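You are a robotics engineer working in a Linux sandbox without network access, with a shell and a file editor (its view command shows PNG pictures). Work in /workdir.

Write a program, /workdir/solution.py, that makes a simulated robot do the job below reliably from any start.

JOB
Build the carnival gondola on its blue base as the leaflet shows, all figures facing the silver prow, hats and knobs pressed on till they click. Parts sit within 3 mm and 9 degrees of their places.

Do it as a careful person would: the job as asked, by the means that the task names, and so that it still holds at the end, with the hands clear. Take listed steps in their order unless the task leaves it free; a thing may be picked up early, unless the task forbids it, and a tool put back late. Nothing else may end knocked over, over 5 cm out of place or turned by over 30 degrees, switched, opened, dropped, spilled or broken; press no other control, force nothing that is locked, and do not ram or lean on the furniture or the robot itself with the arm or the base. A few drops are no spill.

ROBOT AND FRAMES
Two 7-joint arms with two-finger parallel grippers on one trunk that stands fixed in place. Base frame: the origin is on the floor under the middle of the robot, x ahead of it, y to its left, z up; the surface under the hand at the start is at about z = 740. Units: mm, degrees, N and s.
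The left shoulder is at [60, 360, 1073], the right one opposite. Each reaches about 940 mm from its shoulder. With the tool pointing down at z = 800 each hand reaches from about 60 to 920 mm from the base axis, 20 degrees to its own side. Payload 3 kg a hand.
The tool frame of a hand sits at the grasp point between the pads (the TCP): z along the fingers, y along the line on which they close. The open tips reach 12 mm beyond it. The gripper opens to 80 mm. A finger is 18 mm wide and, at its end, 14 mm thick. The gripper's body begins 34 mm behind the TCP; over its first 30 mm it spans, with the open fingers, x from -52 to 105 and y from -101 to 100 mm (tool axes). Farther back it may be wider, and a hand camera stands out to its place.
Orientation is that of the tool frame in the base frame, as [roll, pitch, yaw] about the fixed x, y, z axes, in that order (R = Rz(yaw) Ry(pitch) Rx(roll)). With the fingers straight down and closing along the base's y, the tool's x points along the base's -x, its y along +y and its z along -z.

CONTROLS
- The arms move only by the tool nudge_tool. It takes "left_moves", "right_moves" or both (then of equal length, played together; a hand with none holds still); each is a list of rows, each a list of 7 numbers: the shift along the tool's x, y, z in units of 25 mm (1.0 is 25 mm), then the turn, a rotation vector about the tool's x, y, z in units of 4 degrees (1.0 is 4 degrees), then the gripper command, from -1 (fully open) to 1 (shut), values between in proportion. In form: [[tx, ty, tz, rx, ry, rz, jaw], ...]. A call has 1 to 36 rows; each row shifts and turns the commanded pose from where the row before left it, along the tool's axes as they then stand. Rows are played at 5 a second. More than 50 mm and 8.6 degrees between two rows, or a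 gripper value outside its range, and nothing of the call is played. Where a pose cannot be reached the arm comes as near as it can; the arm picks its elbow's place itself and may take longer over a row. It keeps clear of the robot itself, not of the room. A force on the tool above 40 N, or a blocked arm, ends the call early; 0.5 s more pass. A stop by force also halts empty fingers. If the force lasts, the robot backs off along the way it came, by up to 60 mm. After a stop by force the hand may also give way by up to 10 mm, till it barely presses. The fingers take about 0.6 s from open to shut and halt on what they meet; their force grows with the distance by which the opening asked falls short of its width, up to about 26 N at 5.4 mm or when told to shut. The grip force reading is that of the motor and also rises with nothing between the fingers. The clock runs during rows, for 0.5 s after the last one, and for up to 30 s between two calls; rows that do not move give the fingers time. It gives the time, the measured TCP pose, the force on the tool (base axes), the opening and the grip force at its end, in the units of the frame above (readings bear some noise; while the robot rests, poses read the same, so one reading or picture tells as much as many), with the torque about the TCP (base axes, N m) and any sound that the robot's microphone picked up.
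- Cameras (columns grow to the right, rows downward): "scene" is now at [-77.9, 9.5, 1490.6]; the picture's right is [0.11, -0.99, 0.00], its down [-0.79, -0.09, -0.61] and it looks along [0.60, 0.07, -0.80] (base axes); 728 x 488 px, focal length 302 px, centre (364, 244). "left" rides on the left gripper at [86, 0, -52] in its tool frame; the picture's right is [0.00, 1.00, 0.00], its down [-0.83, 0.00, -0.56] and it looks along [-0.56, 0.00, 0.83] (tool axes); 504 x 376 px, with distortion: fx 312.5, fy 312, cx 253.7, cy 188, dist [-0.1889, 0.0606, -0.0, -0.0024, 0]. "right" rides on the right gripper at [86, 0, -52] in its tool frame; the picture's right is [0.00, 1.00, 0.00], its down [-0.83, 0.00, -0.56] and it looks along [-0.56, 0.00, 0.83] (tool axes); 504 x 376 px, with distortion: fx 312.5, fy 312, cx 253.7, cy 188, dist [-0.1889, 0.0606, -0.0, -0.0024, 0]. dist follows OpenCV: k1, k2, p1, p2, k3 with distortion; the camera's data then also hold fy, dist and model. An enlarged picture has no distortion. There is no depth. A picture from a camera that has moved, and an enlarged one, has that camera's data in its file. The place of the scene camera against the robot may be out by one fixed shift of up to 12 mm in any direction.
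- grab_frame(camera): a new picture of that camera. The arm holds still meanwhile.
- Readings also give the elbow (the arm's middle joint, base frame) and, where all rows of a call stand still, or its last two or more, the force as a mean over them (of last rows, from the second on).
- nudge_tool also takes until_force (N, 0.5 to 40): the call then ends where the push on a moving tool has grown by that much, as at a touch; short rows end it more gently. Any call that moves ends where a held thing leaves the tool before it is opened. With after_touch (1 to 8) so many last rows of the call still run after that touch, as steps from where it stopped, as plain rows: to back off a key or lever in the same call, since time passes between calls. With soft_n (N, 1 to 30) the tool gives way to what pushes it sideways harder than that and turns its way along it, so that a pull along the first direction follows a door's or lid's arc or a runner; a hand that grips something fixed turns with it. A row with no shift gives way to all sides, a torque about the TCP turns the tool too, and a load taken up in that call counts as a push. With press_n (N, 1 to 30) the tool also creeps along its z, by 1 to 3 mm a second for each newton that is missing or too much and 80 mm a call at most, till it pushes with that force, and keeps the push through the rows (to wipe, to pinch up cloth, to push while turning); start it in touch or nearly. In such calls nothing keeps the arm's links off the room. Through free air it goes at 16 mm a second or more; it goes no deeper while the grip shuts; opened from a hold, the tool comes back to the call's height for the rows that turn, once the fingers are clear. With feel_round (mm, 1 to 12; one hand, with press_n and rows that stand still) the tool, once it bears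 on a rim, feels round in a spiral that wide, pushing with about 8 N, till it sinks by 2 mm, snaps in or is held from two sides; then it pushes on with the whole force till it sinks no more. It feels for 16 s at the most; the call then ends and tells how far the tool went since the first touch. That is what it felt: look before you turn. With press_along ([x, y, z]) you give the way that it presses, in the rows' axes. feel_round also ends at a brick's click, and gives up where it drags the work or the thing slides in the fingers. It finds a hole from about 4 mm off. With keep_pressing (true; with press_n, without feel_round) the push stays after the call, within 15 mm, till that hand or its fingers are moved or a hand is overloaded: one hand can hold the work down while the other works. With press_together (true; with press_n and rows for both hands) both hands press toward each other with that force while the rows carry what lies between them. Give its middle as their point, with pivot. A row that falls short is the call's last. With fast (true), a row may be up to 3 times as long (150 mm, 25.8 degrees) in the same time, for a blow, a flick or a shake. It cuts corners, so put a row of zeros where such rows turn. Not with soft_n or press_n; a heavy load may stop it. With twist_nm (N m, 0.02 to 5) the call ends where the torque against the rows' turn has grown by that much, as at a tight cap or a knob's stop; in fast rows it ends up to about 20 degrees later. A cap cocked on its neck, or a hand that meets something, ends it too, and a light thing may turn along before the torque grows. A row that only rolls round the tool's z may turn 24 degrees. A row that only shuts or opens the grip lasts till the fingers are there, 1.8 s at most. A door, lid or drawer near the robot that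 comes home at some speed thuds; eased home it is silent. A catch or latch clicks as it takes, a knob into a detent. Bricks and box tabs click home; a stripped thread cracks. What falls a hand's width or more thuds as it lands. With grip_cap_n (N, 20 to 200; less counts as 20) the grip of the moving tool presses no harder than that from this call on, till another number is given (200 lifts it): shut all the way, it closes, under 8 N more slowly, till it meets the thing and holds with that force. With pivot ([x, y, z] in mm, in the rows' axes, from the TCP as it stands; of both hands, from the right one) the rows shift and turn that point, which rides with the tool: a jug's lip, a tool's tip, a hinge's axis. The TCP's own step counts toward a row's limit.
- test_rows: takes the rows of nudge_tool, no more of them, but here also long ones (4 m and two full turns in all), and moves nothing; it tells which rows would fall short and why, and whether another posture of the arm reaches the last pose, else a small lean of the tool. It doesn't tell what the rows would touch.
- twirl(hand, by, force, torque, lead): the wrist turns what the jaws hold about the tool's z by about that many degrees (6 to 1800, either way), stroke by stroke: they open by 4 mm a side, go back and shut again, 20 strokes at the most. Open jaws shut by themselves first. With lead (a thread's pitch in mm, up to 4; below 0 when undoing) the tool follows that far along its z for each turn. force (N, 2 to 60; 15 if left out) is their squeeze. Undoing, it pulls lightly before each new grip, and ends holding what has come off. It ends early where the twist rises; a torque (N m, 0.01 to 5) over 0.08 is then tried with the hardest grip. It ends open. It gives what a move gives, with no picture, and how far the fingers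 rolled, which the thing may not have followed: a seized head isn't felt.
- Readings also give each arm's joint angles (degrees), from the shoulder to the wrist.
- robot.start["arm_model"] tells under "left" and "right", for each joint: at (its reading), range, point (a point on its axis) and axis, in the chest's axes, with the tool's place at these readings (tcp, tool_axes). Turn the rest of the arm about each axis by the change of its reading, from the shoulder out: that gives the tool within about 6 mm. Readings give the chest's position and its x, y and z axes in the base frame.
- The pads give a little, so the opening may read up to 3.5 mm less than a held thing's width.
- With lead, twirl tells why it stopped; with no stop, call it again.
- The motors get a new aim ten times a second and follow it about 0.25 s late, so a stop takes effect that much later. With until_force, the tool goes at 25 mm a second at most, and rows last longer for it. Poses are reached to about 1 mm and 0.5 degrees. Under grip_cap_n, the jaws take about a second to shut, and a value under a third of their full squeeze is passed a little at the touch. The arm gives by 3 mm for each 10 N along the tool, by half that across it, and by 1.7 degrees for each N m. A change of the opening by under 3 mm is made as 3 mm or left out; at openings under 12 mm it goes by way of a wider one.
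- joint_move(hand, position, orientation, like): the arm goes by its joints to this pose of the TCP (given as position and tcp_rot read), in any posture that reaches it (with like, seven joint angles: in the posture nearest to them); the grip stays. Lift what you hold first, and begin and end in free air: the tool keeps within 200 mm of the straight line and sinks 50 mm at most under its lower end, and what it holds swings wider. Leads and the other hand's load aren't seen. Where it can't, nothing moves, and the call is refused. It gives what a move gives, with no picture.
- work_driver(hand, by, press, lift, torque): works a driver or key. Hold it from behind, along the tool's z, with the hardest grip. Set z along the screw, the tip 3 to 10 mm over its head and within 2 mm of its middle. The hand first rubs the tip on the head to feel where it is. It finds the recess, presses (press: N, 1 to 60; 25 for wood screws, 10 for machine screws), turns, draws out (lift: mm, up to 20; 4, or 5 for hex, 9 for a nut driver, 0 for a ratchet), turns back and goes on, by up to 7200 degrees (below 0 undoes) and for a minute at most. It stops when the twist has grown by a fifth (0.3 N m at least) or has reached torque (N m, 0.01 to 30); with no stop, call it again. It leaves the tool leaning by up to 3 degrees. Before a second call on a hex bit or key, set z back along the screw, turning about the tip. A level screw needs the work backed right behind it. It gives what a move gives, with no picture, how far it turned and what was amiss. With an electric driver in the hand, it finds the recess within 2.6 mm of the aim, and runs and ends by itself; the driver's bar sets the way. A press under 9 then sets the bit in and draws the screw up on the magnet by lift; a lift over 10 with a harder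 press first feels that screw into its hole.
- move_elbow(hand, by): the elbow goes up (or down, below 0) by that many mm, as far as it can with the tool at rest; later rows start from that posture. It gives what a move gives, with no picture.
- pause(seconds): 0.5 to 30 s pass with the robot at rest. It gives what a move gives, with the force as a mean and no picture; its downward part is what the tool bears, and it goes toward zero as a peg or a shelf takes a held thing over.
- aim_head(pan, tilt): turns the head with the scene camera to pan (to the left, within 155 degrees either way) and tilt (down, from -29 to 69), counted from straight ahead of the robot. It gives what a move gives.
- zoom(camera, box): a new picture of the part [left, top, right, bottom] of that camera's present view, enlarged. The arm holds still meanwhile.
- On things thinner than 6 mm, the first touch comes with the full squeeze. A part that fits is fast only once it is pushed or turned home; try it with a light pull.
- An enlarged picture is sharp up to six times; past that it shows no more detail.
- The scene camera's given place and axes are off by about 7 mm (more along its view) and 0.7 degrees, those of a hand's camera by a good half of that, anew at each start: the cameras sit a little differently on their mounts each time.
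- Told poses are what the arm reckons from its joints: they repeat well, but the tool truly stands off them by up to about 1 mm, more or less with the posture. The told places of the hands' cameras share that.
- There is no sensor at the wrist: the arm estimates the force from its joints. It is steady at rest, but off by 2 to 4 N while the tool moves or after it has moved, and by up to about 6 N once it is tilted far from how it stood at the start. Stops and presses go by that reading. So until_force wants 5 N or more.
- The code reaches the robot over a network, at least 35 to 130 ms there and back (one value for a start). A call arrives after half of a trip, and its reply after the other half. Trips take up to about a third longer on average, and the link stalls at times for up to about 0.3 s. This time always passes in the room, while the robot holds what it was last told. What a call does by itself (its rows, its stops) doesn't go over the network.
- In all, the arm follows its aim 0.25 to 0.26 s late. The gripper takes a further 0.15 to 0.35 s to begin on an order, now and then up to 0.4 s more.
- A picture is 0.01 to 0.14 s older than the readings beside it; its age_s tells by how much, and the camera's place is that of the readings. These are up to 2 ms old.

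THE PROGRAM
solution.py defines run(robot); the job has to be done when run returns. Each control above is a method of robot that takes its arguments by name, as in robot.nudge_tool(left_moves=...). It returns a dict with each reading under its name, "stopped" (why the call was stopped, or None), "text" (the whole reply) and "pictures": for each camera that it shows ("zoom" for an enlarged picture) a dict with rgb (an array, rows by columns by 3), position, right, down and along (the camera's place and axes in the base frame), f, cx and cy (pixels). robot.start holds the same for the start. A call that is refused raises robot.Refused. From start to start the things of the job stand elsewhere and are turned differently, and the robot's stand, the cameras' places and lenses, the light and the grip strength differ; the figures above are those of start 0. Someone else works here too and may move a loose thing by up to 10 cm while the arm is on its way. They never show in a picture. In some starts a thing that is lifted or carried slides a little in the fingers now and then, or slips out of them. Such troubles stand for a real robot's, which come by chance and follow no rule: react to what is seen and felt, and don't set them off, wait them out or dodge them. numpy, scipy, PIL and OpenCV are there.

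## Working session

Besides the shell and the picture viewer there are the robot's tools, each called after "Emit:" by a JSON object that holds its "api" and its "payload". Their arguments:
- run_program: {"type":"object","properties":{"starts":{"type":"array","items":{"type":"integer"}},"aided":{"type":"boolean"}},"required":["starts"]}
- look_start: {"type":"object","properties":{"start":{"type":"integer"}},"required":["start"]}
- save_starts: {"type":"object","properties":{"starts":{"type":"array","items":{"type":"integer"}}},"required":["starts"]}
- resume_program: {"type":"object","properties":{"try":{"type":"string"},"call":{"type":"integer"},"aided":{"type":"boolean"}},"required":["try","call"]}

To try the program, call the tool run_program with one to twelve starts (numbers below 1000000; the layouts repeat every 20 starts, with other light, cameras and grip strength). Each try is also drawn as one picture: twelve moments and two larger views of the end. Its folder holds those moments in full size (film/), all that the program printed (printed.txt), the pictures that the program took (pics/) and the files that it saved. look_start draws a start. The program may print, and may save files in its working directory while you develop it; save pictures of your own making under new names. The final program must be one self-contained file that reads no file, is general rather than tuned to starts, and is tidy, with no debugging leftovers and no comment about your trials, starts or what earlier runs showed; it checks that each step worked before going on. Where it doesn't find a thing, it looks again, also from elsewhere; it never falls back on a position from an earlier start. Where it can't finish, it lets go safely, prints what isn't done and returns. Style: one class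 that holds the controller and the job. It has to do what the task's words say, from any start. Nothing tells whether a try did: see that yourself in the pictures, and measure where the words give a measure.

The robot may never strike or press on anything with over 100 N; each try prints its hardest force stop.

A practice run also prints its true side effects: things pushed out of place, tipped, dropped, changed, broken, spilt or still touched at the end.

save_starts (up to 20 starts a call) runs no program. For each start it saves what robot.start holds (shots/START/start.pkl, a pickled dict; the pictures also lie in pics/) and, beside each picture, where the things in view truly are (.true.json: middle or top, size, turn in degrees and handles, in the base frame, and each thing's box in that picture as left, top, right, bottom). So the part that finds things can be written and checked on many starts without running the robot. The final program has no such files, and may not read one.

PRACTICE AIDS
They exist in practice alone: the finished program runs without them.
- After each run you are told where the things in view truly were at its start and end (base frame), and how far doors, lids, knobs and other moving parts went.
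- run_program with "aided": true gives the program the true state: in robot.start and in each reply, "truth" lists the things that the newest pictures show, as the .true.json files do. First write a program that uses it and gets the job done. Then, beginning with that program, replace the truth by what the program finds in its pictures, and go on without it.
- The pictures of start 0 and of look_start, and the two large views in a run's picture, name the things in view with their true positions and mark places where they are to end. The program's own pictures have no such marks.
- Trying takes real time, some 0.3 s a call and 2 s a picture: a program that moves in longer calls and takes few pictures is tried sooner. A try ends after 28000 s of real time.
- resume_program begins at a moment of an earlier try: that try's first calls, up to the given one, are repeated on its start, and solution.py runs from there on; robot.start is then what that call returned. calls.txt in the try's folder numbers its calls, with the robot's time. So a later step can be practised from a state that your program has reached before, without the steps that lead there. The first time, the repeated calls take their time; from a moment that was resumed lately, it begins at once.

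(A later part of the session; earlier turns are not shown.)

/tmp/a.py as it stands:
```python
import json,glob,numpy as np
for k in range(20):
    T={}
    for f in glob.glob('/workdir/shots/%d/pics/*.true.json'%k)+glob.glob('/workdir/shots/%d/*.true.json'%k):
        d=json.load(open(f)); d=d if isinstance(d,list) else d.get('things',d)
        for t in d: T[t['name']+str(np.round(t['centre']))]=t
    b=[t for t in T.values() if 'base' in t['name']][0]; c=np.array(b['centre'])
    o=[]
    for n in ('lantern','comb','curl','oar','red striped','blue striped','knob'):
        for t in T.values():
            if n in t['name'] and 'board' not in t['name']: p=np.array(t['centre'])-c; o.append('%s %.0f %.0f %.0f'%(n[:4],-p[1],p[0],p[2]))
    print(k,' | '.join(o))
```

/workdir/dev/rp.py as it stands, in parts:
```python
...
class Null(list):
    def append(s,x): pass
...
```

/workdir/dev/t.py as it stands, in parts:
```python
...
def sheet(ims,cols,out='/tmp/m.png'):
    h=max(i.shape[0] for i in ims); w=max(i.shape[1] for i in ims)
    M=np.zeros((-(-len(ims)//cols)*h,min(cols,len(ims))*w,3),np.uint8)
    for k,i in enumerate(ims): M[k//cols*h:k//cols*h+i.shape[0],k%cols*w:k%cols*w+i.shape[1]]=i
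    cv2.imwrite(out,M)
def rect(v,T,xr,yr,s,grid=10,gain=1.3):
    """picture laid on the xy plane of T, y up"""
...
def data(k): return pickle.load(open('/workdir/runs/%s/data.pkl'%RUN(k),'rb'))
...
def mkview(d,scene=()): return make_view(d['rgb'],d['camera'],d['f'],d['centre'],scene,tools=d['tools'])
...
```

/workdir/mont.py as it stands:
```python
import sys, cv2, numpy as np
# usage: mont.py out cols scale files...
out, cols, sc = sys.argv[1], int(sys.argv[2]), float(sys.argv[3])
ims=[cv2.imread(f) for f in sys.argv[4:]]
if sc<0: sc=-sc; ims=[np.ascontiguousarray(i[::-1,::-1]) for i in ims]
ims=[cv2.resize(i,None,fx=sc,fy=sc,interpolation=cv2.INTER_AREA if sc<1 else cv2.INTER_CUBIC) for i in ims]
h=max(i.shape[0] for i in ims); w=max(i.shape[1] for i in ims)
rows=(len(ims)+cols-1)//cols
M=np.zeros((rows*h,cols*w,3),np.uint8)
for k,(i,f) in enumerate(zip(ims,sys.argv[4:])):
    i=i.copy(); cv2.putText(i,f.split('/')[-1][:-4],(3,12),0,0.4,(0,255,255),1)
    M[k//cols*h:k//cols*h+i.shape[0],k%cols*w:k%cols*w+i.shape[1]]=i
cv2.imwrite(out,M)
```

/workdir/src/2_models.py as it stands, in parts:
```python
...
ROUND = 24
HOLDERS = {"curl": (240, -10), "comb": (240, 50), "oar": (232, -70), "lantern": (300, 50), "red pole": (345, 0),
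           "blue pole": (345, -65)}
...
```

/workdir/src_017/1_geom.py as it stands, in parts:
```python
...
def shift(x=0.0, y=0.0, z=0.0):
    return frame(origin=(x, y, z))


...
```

```bash
cd /workdir && sed -i "s/    b=\[t for t in T.values() if 'base' in t\['name'\]\]\[0\]; c=np.array(b\['centre'\])/    b=[t for t in T.values() if 'base' in t['name']]; r=[t for t in T.values() if 'red striped' in t['name']]\n    if not b+r: continue\n    c=np.array(b[0]['centre']) if b else np.array(r[0]['centre'])+[0,345,-47]/" /tmp/a.py && python /tmp/a.py | cut -c1-300
```

```text
0 lant 303 131 1 | comb 250 50 30 | curl 241 -10 20 | oar 260 -70 34 | red  345 0 47 | blue 345 -65 47 | knob 338 125 -16
1 lant 219 -98 12 | comb 249 50 30 | curl 240 -10 20 | oar 259 -70 34 | red  345 0 47 | blue 345 -65 47 | knob 249 13 -5 | knob 284 23 -5
2 lant 298 82 12 | comb 250 50 30 | curl 241 -10 20 | oar 260 -70 34 | red  345 0 47 | blue 345 -65 47 | knob 343 -134 -5 | knob 235 -104 -5
3 lant 277 27 12 | comb 249 50 30 | curl 240 -10 20 | oar 259 -70 34 | red  345 0 47 | blue 345 -65 47 | knob 338 -25 -5
4 lant 335 102 1 | comb 249 50 30 | curl 240 -10 20 | oar 259 -70 34 | red  345 0 47 | blue 345 -65 47 | knob 227 141 -16 | knob 314 -14 -5
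5 lant 276 18 12 | comb 249 50 30 | curl 240 -10 20 | oar 259 -70 34 | red  345 0 47 | blue 345 -65 47 | knob 219 -105 -5 | knob 298 -34 -5
6 lant 282 139 1 | comb 249 50 30 | curl 240 -10 20 | oar 259 -70 34 | red  345 0 47 | blue 345 -65 47 | knob 269 -159 -5 | knob 342 -100 -5
7 lant 211 122 1 | comb 249 50 30 | curl 240 -10 20 | oar 259 -70 34 | red  345 0 47 | blue 345 -65 47 | knob 247 -106 -5 | knob 257 13 -5
8 lant 229 128 1 | comb 250 50 30 | curl 241 -10 20 | oar 260 -70 34 | red  345 0 47 | blue 345 -65 47 | knob 282 114 -16 | knob 209 18 -5
9 lant 331 93 1 | comb 250 50 30 | curl 241 -10 20 | oar 260 -70 34 | red  345 0 47 | blue 345 -65 47 | knob 219 23 -5 | knob 265 -140 -3
10 lant 347 73 12 | comb 250 50 30 | curl 241 -10 20 | oar 260 -70 34 | red  345 0 47 | blue 345 -65 47 | knob 295 83 -5 | knob 318 -14 -5
11 lant 283 113 1 | comb 250 50 30 | curl 241 -10 20 | oar 260 -70 34 | red  345 0 47 | blue 345 -65 47 | knob 270 -115 -5 | knob 320 -130 -5
12 lant 278 122 1 | comb 250 50 30 | curl 241 -10 20 | oar 260 -70 34 | red  345 0 47 | blue 345 -65 47 | knob 313 3 -5
13 lant 312 97 1 | comb 249 50 30 | curl 240 -10 20 | oar 259 -70 34 | red  345 0 47 | blue 345 -65 47 | knob 320 -107 -5 | knob 231 -162 -5
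14 lant 349 118 1 | comb 249 50 30 | curl 240 -10 20 | oar 259 -70 34 | red  345 0 47 | blue 345 -65 47 | knob 292 -21 -5 | knob 219 -117 -5
15 lant 288 115 1 | comb 250 50 30 | curl 241 -10 20 | oar 260 -70 34 | red  345 0 47 | blue 345 -65 47 | knob 288 -3 -5
16 lant 340 -97 12 | comb 249 50 30 | curl 240 -10 20 | oar 259 -70 34 | red  345 0 47 | blue 345 -65 47 | knob 241 29 -5 | knob 311 30 -5
17 lant 330 82 12 | comb 250 50 30 | curl 241 -10 20 | oar 260 -70 34 | red  345 0 47 | blue 345 -65 47 | knob 312 -6 -5 | knob 337 31 -5
18 lant 231 97 1 | comb 249 50 30 | curl 240 -10 20 | oar 259 -70 34 | red  345 0 47 | blue 345 -65 47 | knob 338 -97 -5 | knob 314 -139 -5
19 lant 318 -21 12 | comb 249 50 30 | curl 240 -10 20 | oar 259 -70 34 | red  345 0 47 | blue 345 -65 47 | knob 290 -37 -5
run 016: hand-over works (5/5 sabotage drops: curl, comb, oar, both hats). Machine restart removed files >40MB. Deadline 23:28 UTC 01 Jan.
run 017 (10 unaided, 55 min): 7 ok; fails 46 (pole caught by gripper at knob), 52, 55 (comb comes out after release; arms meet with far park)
```

```bash
cd /workdir && cat > /tmp/a.py <<'E'
import os
os.environ['OMP_NUM_THREADS']=os.environ['OPENBLAS_NUM_THREADS']='1'
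exec(open('/workdir/dev/t.py').read())
ims=[]
for k in range(20):
    d=data(k)
    if k==0: print({a:type(b) for a,b in d.items()})
    s=d['survey']; v=mkview(s)
    ims.append(rect(v,d['base']@shift(z=1),(215,355),(-15,85),2.5,10))
sheet(ims,5)
E
python /tmp/a.py
```

```text
{'base': <class 'numpy.ndarray'>, 'leaf': <class 'dict'>, 'survey': <class 'dict'>, 'truth': <class 'list'>, 'close': <class 'list'>, 'mounts': <class 'list'>}
```

View /tmp/m.png

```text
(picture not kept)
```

```bash
cd /workdir && sed -i 's/"lantern": (300, 50)/"lantern": (310, 50)/' src/2_models.py && grep -h -B3 "^   grip" runs/02[0-6]_start*/log.txt | python -c "
import sys,re
cur='';o=[]
for l in sys.stdin:
    if l.startswith('PLAN'): cur=l[5:30]
    if l.startswith('   grip'):
        v=[float(x) for x in re.search(r'\[(.*?)\]',l).group(1).split()]; o.append((round(abs(v[1]),1),cur))
o.sort(reverse=True); print(len(o),o[:12])"; awk '/PLAN hull/{f=1} /PLAN curl/{f=0} f' runs/026_start120/log.txt | grep -v '#' | cut -c1-235 | sed -n '1,12p;16,24p;44,60p'; grep -n "calib\|^base" runs/026_start120/log.txt runs/026_start119/log.txt
```

```text
446 [(5.5, 'first knob direct right 5'), (1.2, 'hull direct left 0.04 70 '), (1.0, 'red pole direct right 3.3'), (1.0, 'lantern direct right 0.1 '), (1.0, 'gentleman direct left 5.3'), (0.9, 'oar handover right 8.71 3'), (0.9, 'oar direct left 3.54 30 1'), (0.9, 'lantern direct right 0.16'), (0.9, 'gentleman direct right 0.'), (0.9, 'first knob direct left 4.'), (0.9, 'black hat direct left 0.1'), (0.8, 'straw hat direct left 0.0')]
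PLAN hull direct right 0.0 70 70 tilts [0, 0] call 144
   pregrasp 0.68 [-0.11 -0.15 -1.08]
   grip 49.6 50 [ 0.39 -0.48 -0.44  0.16 -0.02  0.11]
   size_up 0.92 [0.67 0.56 0.48 0.74] moved [-0.45  0.5  -0.79  0.01  0.22 -0.17] drift [ 0.91  1.59 -0.6 ] rel [ 0.4  -0.96 28.12  0.02 -0.    0.02] par [-0.65  1.15 -1.13  0.12  0.1  -0.15]
   size_up 0.82 [0.65 0.57 0.71 0.55] moved [ 0.2  -0.09  0.27 -0.05  0.   -0.02] drift [-0.1   0.73 -0.53] rel [ 0.01 -0.15 13.87  0.48 -0.11  0.03] par [-0.48  1.29  0.39 -0.38  0.21 -0.17]
   in 5.97 [ 0.12 -0.34 -5.97 -0.02  0.12 -0.03] [0.7, -1.7, 1.2]
   size_up 0.79 [0.66 0.57 0.54 0.68] moved [-0.08 -0.01 -0.2  -0.1  -0.09  0.  ] drift [-0.06  1.07 -0.14] rel [-0.49  0.85 24.77 -0.55  0.04  0.2 ] par [-0.09  0.7  -0.41  0.05 -0.03 -0.35]
   size_up 0.75 [0.65 0.58 0.72 0.55] moved [ 0.02  0.11  0.13 -0.01  0.03 -0.  ] drift [-0.04  1.04 -0.17] rel [ 0.41 -0.36 14.58  0.24 -0.17 -0.  ] par [-0.44  1.15  0.3  -0.25  0.21 -0.14]
   in 6.09 [-0.11 -0.21 -6.08  0.14 -0.23  0.01] [0.1, -0.3, 0.7]
   size_up 0.76 [0.66 0.54 0.52 0.71] moved [ 0.34 -0.02 -0.11  0.09 -0.4  -0.03] drift [ 0.01  1.25 -0.1 ] rel [ 0.27  0.71 24.45 -0.47 -0.36  0.28] par [-0.31  0.74 -0.38  0.05  0.01 -0.36]
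   size_up 0.75 [0.66 0.56 0.7  0.57] moved [-0.21 -0.08  0.07  0.03 -0.02  0.07] drift [-0.25  1.04 -0.52] rel [ 0.16 -0.47 14.57  0.44 -0.04  0.04] par [-0.85  0.93  0.07 -0.33  0.17 -0.15]
   in 6.07 [-0.16  0.07 -6.07 -0.06  0.04 -0.05] [-0.4, -0.7, 0.9]
Trouble: the hull does not go in
   inspect hull 2 0.9 [344.23 151.29 751.84  -0.07   0.01 -60.08] 
PLAN hull direct right 0.01 70 70 tilts [0, 0] call 213
   pregrasp 0.5 [ 0.34 -0.35 -1.05]
   grip 49.6 50 [ 0.72  0.28 -0.6  -0.1  -0.    0.17]
   size_up 0.95 [0.66 0.65 0.48 0.8 ] moved [-0.19 -0.14 -0.77  0.38  0.13  0.09] drift [1.18 0.9  0.31] rel [-0.15 -1.51 27.82  0.25 -0.09  0.35] par [ 0.3   0.79 -0.57  0.03  0.12 -0.14]
   size_up 0.93 [0.66 0.61 0.72 0.78] moved [ 0.1   0.12  0.23  0.04  0.01 -0.04] drift [0.72 1.22 0.32] rel [ 0.36 -0.22 14.73  0.38 -0.15 -0.18] par [ 0.39  0.79  0.15 -0.06  0.19 -0.05]
   in 5.63 [ 0.25  0.72 -5.63 -0.12  0.05  0.28] [-0.2, -2.4, 1.7]
   size_up 0.81 [0.64 0.52 0.52 0.67] moved [-0.02 -0.14 -0.21 -0.3   0.25 -0.05] drift [-0.34  0.89 -0.66] rel [ 2.6   0.73 23.8  -0.8   0.21  0.56] par [-2.37  0.36 -0.54  0.32 -0.03 -0.35]
   size_up 0.87 [0.65 0.57 0.45 0.75] moved [-0.03 -0.07 -0.15 -0.14 -0.19  0.1 ] drift [ 0.13  1.83 -0.46] rel [ 1.54 -0.06 24.77 -0.5  -0.05 -0.05] par [-2.27  0.67 -0.87  0.29  0.15 -0.06]
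   size_up 0.79 [0.66 0.53 0.67 0.65] moved [ 0.25 -0.09 -0.37 -0.17  0.09 -0.05] drift [-0.55  0.46 -0.49] rel [ 1.88  0.3  14.3  -0.24  0.11  0.03] par [-4.02  0.38 -0.17  0.37  0.09 -0.2 ]
   in 5.8 [-0.24  0.12 -5.8  -0.34 -0.11 -0.03] [0.6, -0.4, 0.2]
   size_up 0.89 [0.66 0.58 0.55 0.72] moved [-0.73  0.22  0.42  0.03 -0.13 -0.  ] drift [-0.37  0.81 -0.34] rel [-3.94  0.11 24.43  0.36  0.02 -0.08] par [-0.42 -0.28 -0.38  0.19  0.05 -0.09]
   size_up 0.87 [0.65 0.56 0.6  0.74] moved [ 0.42 -0.08  0.01  0.04 -0.   -0.01] drift [-0.29  0.66 -0.5 ] rel [-0.43 -0.03 15.77  0.4   0.01 -0.2 ] par [ 0.29 -0.34 -0.9   0.19  0.05  0.02]
   in -0.33 [ 0.19  0.34  0.33  0.4  -0.01  0.2 ] [0.2, -1.0, -0.3]
   size_up 0.85 [0.61 0.58 0.84 0.8 ] moved [ 0.05 -0.02 -1.06 -0.02  0.04 -0.18] drift [-0.31  0.39 -0.74] rel [-0.24  0.41  0.13  0.32 -0.06 -0.07] par [ 0.58 -0.76 -2.09 -0.15  0.16 -0.08]
   DONE hull 0.41 0.3 t 589.1
runs/026_start120/log.txt:1:calib 0.620350194702471
runs/026_start120/log.txt:2:calib 0.6575788339356283
runs/026_start120/log.txt:3:base [533.74  31.27 767.78] [0.74 0.78]
runs/026_start119/log.txt:1:calib 0.6702368917532665
runs/026_start119/log.txt:2:calib 0.6380698789320611
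runs/026_start119/log.txt:3:base [532.59 -19.7  765.48] [0.8  0.77]
```

```bash
cd /workdir && awk '/PLAN lantern/{f=1} /PLAN gondolier/{f=0} f' runs/026_start119/log.txt | grep -v '#' | cut -c1-235 | head -26; python mont.py /tmp/m.png 1 1 runs/026_start120/show/002_hull.png runs/026_start120/show/003_hull.png runs/026_start119/show/019_lantern.png
```

```text
PLAN lantern direct right 4.51 22 34 tilts [53, 53] call 263
   pregrasp 1.09 [ 0.18 -0.21  1.48]
   grip 13.6 14 [-0.11 -0.   -0.41  0.3  -0.13  0.03]
   size_up 0.86 [0.63 0.73 0.66 0.82] moved [-1.4   0.1  -0.46 -0.01  2.05  1.2 ] drift [0.03 0.46 0.6 ] rel [-0.64 -0.72 31.04  0.2   2.48  1.15] par [ 0.72 -0.74  0.07  0.3   0.23 -0.11]
   size_up 0.98 [0.72 0.77 0.68 0.86] moved [-1.02 -0.13  0.2  -0.13  1.32 -0.78] drift [ 0.26 -0.73  0.56] rel [-1.36 -0.38 18.43  0.19  1.54 -0.68] par [ 0.57 -0.71  0.48  0.48  0.31 -0.1 ]
   in 10.37 [ 8.06  0.74 -6.47 -0.11  0.25  0.14] [-1.6, -0.4, 4.7]
   size_up 1.05 [0.84 0.7  0.63 0.72] moved [ 0.11 -0.58  1.43 -0.53 -0.25  0.02] drift [ 0.63 -2.37  0.03] rel [ 0.54 -0.27 29.33 -1.05 -0.28 -0.2 ] par [ 0.69 -0.9   0.82  0.24  0.36  0.31]
   size_up 0.99 [0.74 0.73 0.66 0.76] moved [-0.39 -0.01 -1.16  0.06  0.58 -0.38] drift [ 0.99 -2.4  -0.15] rel [ 0.33  0.25 17.56 -0.24  0.07  0.23] par [ 0.76 -0.88  0.64  0.23  0.27  0.03]
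   in 10.75 [ 8.21  0.99 -6.91  0.12 -0.38 -0.26] [-0.8, -1.8, 3.6]
   size_up 1.07 [0.84 0.71 0.59 0.69] moved [ 0.13 -0.46  1.12 -0.98 -0.18  1.4 ] drift [ 1.52 -3.8  -0.18] rel [ 0.35 -0.27 28.6  -0.76  0.01  1.16] par [ 0.94 -0.72  0.93  0.63  0.32  0.49]
   size_up 1.05 [0.84 0.7  0.62 0.77] moved [ 0.06  0.23 -0.11  0.46 -0.18 -0.73] drift [ 1.5  -3.76 -0.72] rel [ 0.27  0.48 18.51  0.46 -0.14 -0.66] par [ 0.54 -0.99  0.52  0.67  0.3   0.47]
   in 11.69 [ 8.55  0.7  -7.99 -0.19 -0.21  0.06] [-0.5, -3.4, 3.7]
   size_up 1.05 [0.84 0.69 0.56 0.7 ] moved [ 0.69  0.86  0.26  0.77 -1.14 -0.37] drift [ 0.27 -4.06 -0.37] rel [ 0.74  1.36 28.07  0.19 -0.81 -0.35] par [ 0.59 -0.84  0.41  0.16  0.32  0.34]
   size_up 1.06 [0.84 0.73 0.67 0.73] moved [-0.53 -0.34 -0.21 -0.04  0.76 -0.04] drift [ 0.18 -2.62  0.27] rel [-0.39  0.22 18.46  0.29  0.98  0.41] par [ 0.72 -0.75  0.64  0.27  0.28  0.09]
   in 11.74 [ 9.    0.84 -7.46  0.31  0.53 -0.14] [-2.9, -2.8, 4.6]
Trouble: the lantern does not go in
   inspect lantern 2 1.0 [339.94 106.4  755.51  52.91  87.22 -90.44] 
PLAN lantern direct left 3.4 34 27 tilts [43, 45] call 335
   pregrasp 0.85 [-0.46 -0.06  0.29]
   grip 13.6 14 [ 1.46  0.02 -1.85  0.18 -0.14 -0.02]
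   size_up 0.72 [0.54 0.59 0.76 0.47] moved [-0.93  0.08 -0.76  0.23 -0.37 -0.38] drift [-0.93  1.41 -0.37] rel [-1.75 -0.89 31.12  0.08 -0.21 -0.15] par [ 0.24 -1.14  0.   -0.31  0.03 -0.23]
   size_up 0.76 [0.56 0.63 0.73 0.44] moved [ 0.03 -0.3   0.16  0.35  0.15 -0.5 ] drift [-1.12  1.58 -0.55] rel [ 0.25 -0.43 18.79  0.49  0.04 -0.68] par [ 0.73 -1.26  0.05 -0.41  0.1  -0.3 ]
   in -0.35 [ 0.48 -0.11 -0.01  0.04  0.1   0.09] [0.6, -0.2, 2.6]
   size_up 0.74 [0.55 0.55 0.74 0.47] moved [-0.5   0.03 -0.1   0.39  0.99 -0.38] drift [-0.27 -1.04  0.28] rel [-0.37 -0.02 -0.03  0.44  0.93 -0.37] par [ 0.78 -1.13 -0.02 -0.35  0.14 -0.31]
   DONE lantern 0.21 1.1 t 584.4
```

View /tmp/m.png

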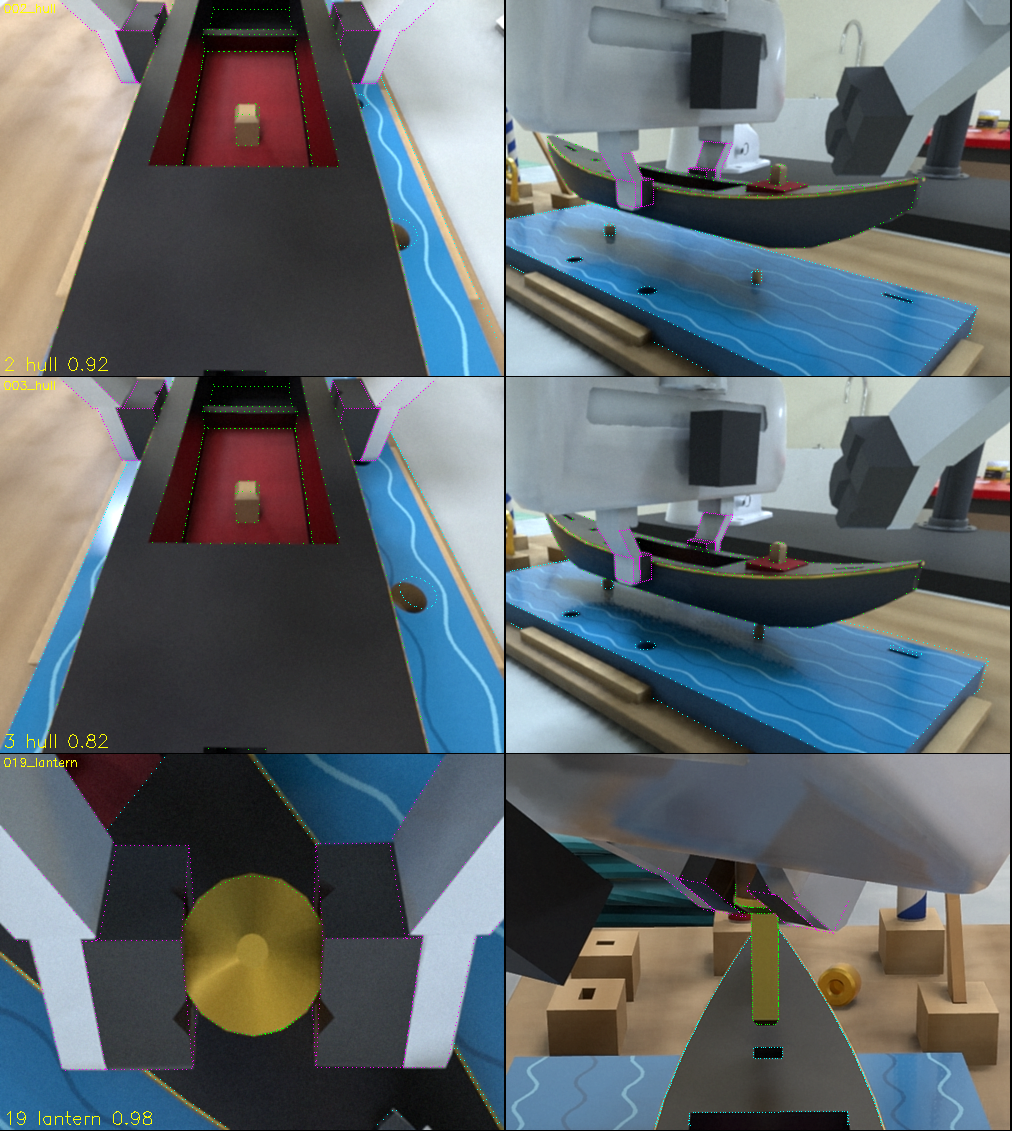

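```bash
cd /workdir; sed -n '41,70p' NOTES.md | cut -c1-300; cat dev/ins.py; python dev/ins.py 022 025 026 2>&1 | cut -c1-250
```

```text
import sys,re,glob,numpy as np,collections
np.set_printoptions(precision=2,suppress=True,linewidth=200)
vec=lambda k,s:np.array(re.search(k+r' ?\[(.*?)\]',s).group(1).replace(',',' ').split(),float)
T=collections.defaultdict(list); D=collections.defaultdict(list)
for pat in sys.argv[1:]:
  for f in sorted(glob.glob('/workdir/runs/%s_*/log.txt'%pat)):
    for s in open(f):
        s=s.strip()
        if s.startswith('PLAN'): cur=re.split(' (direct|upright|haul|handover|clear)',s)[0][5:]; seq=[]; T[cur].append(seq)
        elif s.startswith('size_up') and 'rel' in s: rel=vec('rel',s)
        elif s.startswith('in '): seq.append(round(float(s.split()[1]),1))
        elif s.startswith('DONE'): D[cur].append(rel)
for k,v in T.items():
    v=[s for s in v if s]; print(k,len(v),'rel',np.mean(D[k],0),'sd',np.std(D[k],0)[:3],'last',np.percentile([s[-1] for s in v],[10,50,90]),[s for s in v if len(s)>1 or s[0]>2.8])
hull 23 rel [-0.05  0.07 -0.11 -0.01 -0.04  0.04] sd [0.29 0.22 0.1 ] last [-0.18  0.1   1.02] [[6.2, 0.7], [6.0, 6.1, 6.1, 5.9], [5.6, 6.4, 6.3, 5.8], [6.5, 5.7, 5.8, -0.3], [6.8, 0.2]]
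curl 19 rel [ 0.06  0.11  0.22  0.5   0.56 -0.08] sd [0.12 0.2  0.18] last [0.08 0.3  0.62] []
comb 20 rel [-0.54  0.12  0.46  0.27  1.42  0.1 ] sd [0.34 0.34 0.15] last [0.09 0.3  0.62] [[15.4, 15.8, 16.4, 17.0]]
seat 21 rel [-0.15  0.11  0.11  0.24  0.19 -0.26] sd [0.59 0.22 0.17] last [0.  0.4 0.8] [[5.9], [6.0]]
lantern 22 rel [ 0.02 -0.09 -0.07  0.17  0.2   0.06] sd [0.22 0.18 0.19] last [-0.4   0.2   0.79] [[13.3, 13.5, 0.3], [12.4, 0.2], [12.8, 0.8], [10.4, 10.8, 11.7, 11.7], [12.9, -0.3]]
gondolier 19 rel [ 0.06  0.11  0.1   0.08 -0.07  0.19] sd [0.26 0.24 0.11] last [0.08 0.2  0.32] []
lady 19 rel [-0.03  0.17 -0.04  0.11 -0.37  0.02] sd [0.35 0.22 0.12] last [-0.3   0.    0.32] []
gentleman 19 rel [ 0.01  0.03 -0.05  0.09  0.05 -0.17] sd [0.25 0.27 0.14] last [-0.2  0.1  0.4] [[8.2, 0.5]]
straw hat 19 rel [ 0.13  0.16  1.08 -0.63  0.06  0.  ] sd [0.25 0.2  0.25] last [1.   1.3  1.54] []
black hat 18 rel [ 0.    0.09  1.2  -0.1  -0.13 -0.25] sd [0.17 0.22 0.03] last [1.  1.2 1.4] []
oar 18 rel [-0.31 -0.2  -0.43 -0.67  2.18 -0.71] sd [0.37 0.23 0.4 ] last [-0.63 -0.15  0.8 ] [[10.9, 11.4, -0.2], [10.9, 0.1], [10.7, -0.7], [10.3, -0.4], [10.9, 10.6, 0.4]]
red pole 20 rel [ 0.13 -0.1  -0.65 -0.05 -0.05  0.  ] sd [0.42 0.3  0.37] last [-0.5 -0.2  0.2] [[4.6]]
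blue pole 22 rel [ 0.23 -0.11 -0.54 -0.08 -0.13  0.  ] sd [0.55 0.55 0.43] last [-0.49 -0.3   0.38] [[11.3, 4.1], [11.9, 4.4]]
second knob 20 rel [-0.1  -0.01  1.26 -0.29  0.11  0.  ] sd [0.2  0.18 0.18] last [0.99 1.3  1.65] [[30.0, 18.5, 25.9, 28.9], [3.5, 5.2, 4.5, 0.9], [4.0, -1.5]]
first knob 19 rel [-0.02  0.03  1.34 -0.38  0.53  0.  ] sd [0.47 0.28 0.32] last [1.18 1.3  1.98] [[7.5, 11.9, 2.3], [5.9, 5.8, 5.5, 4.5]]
```

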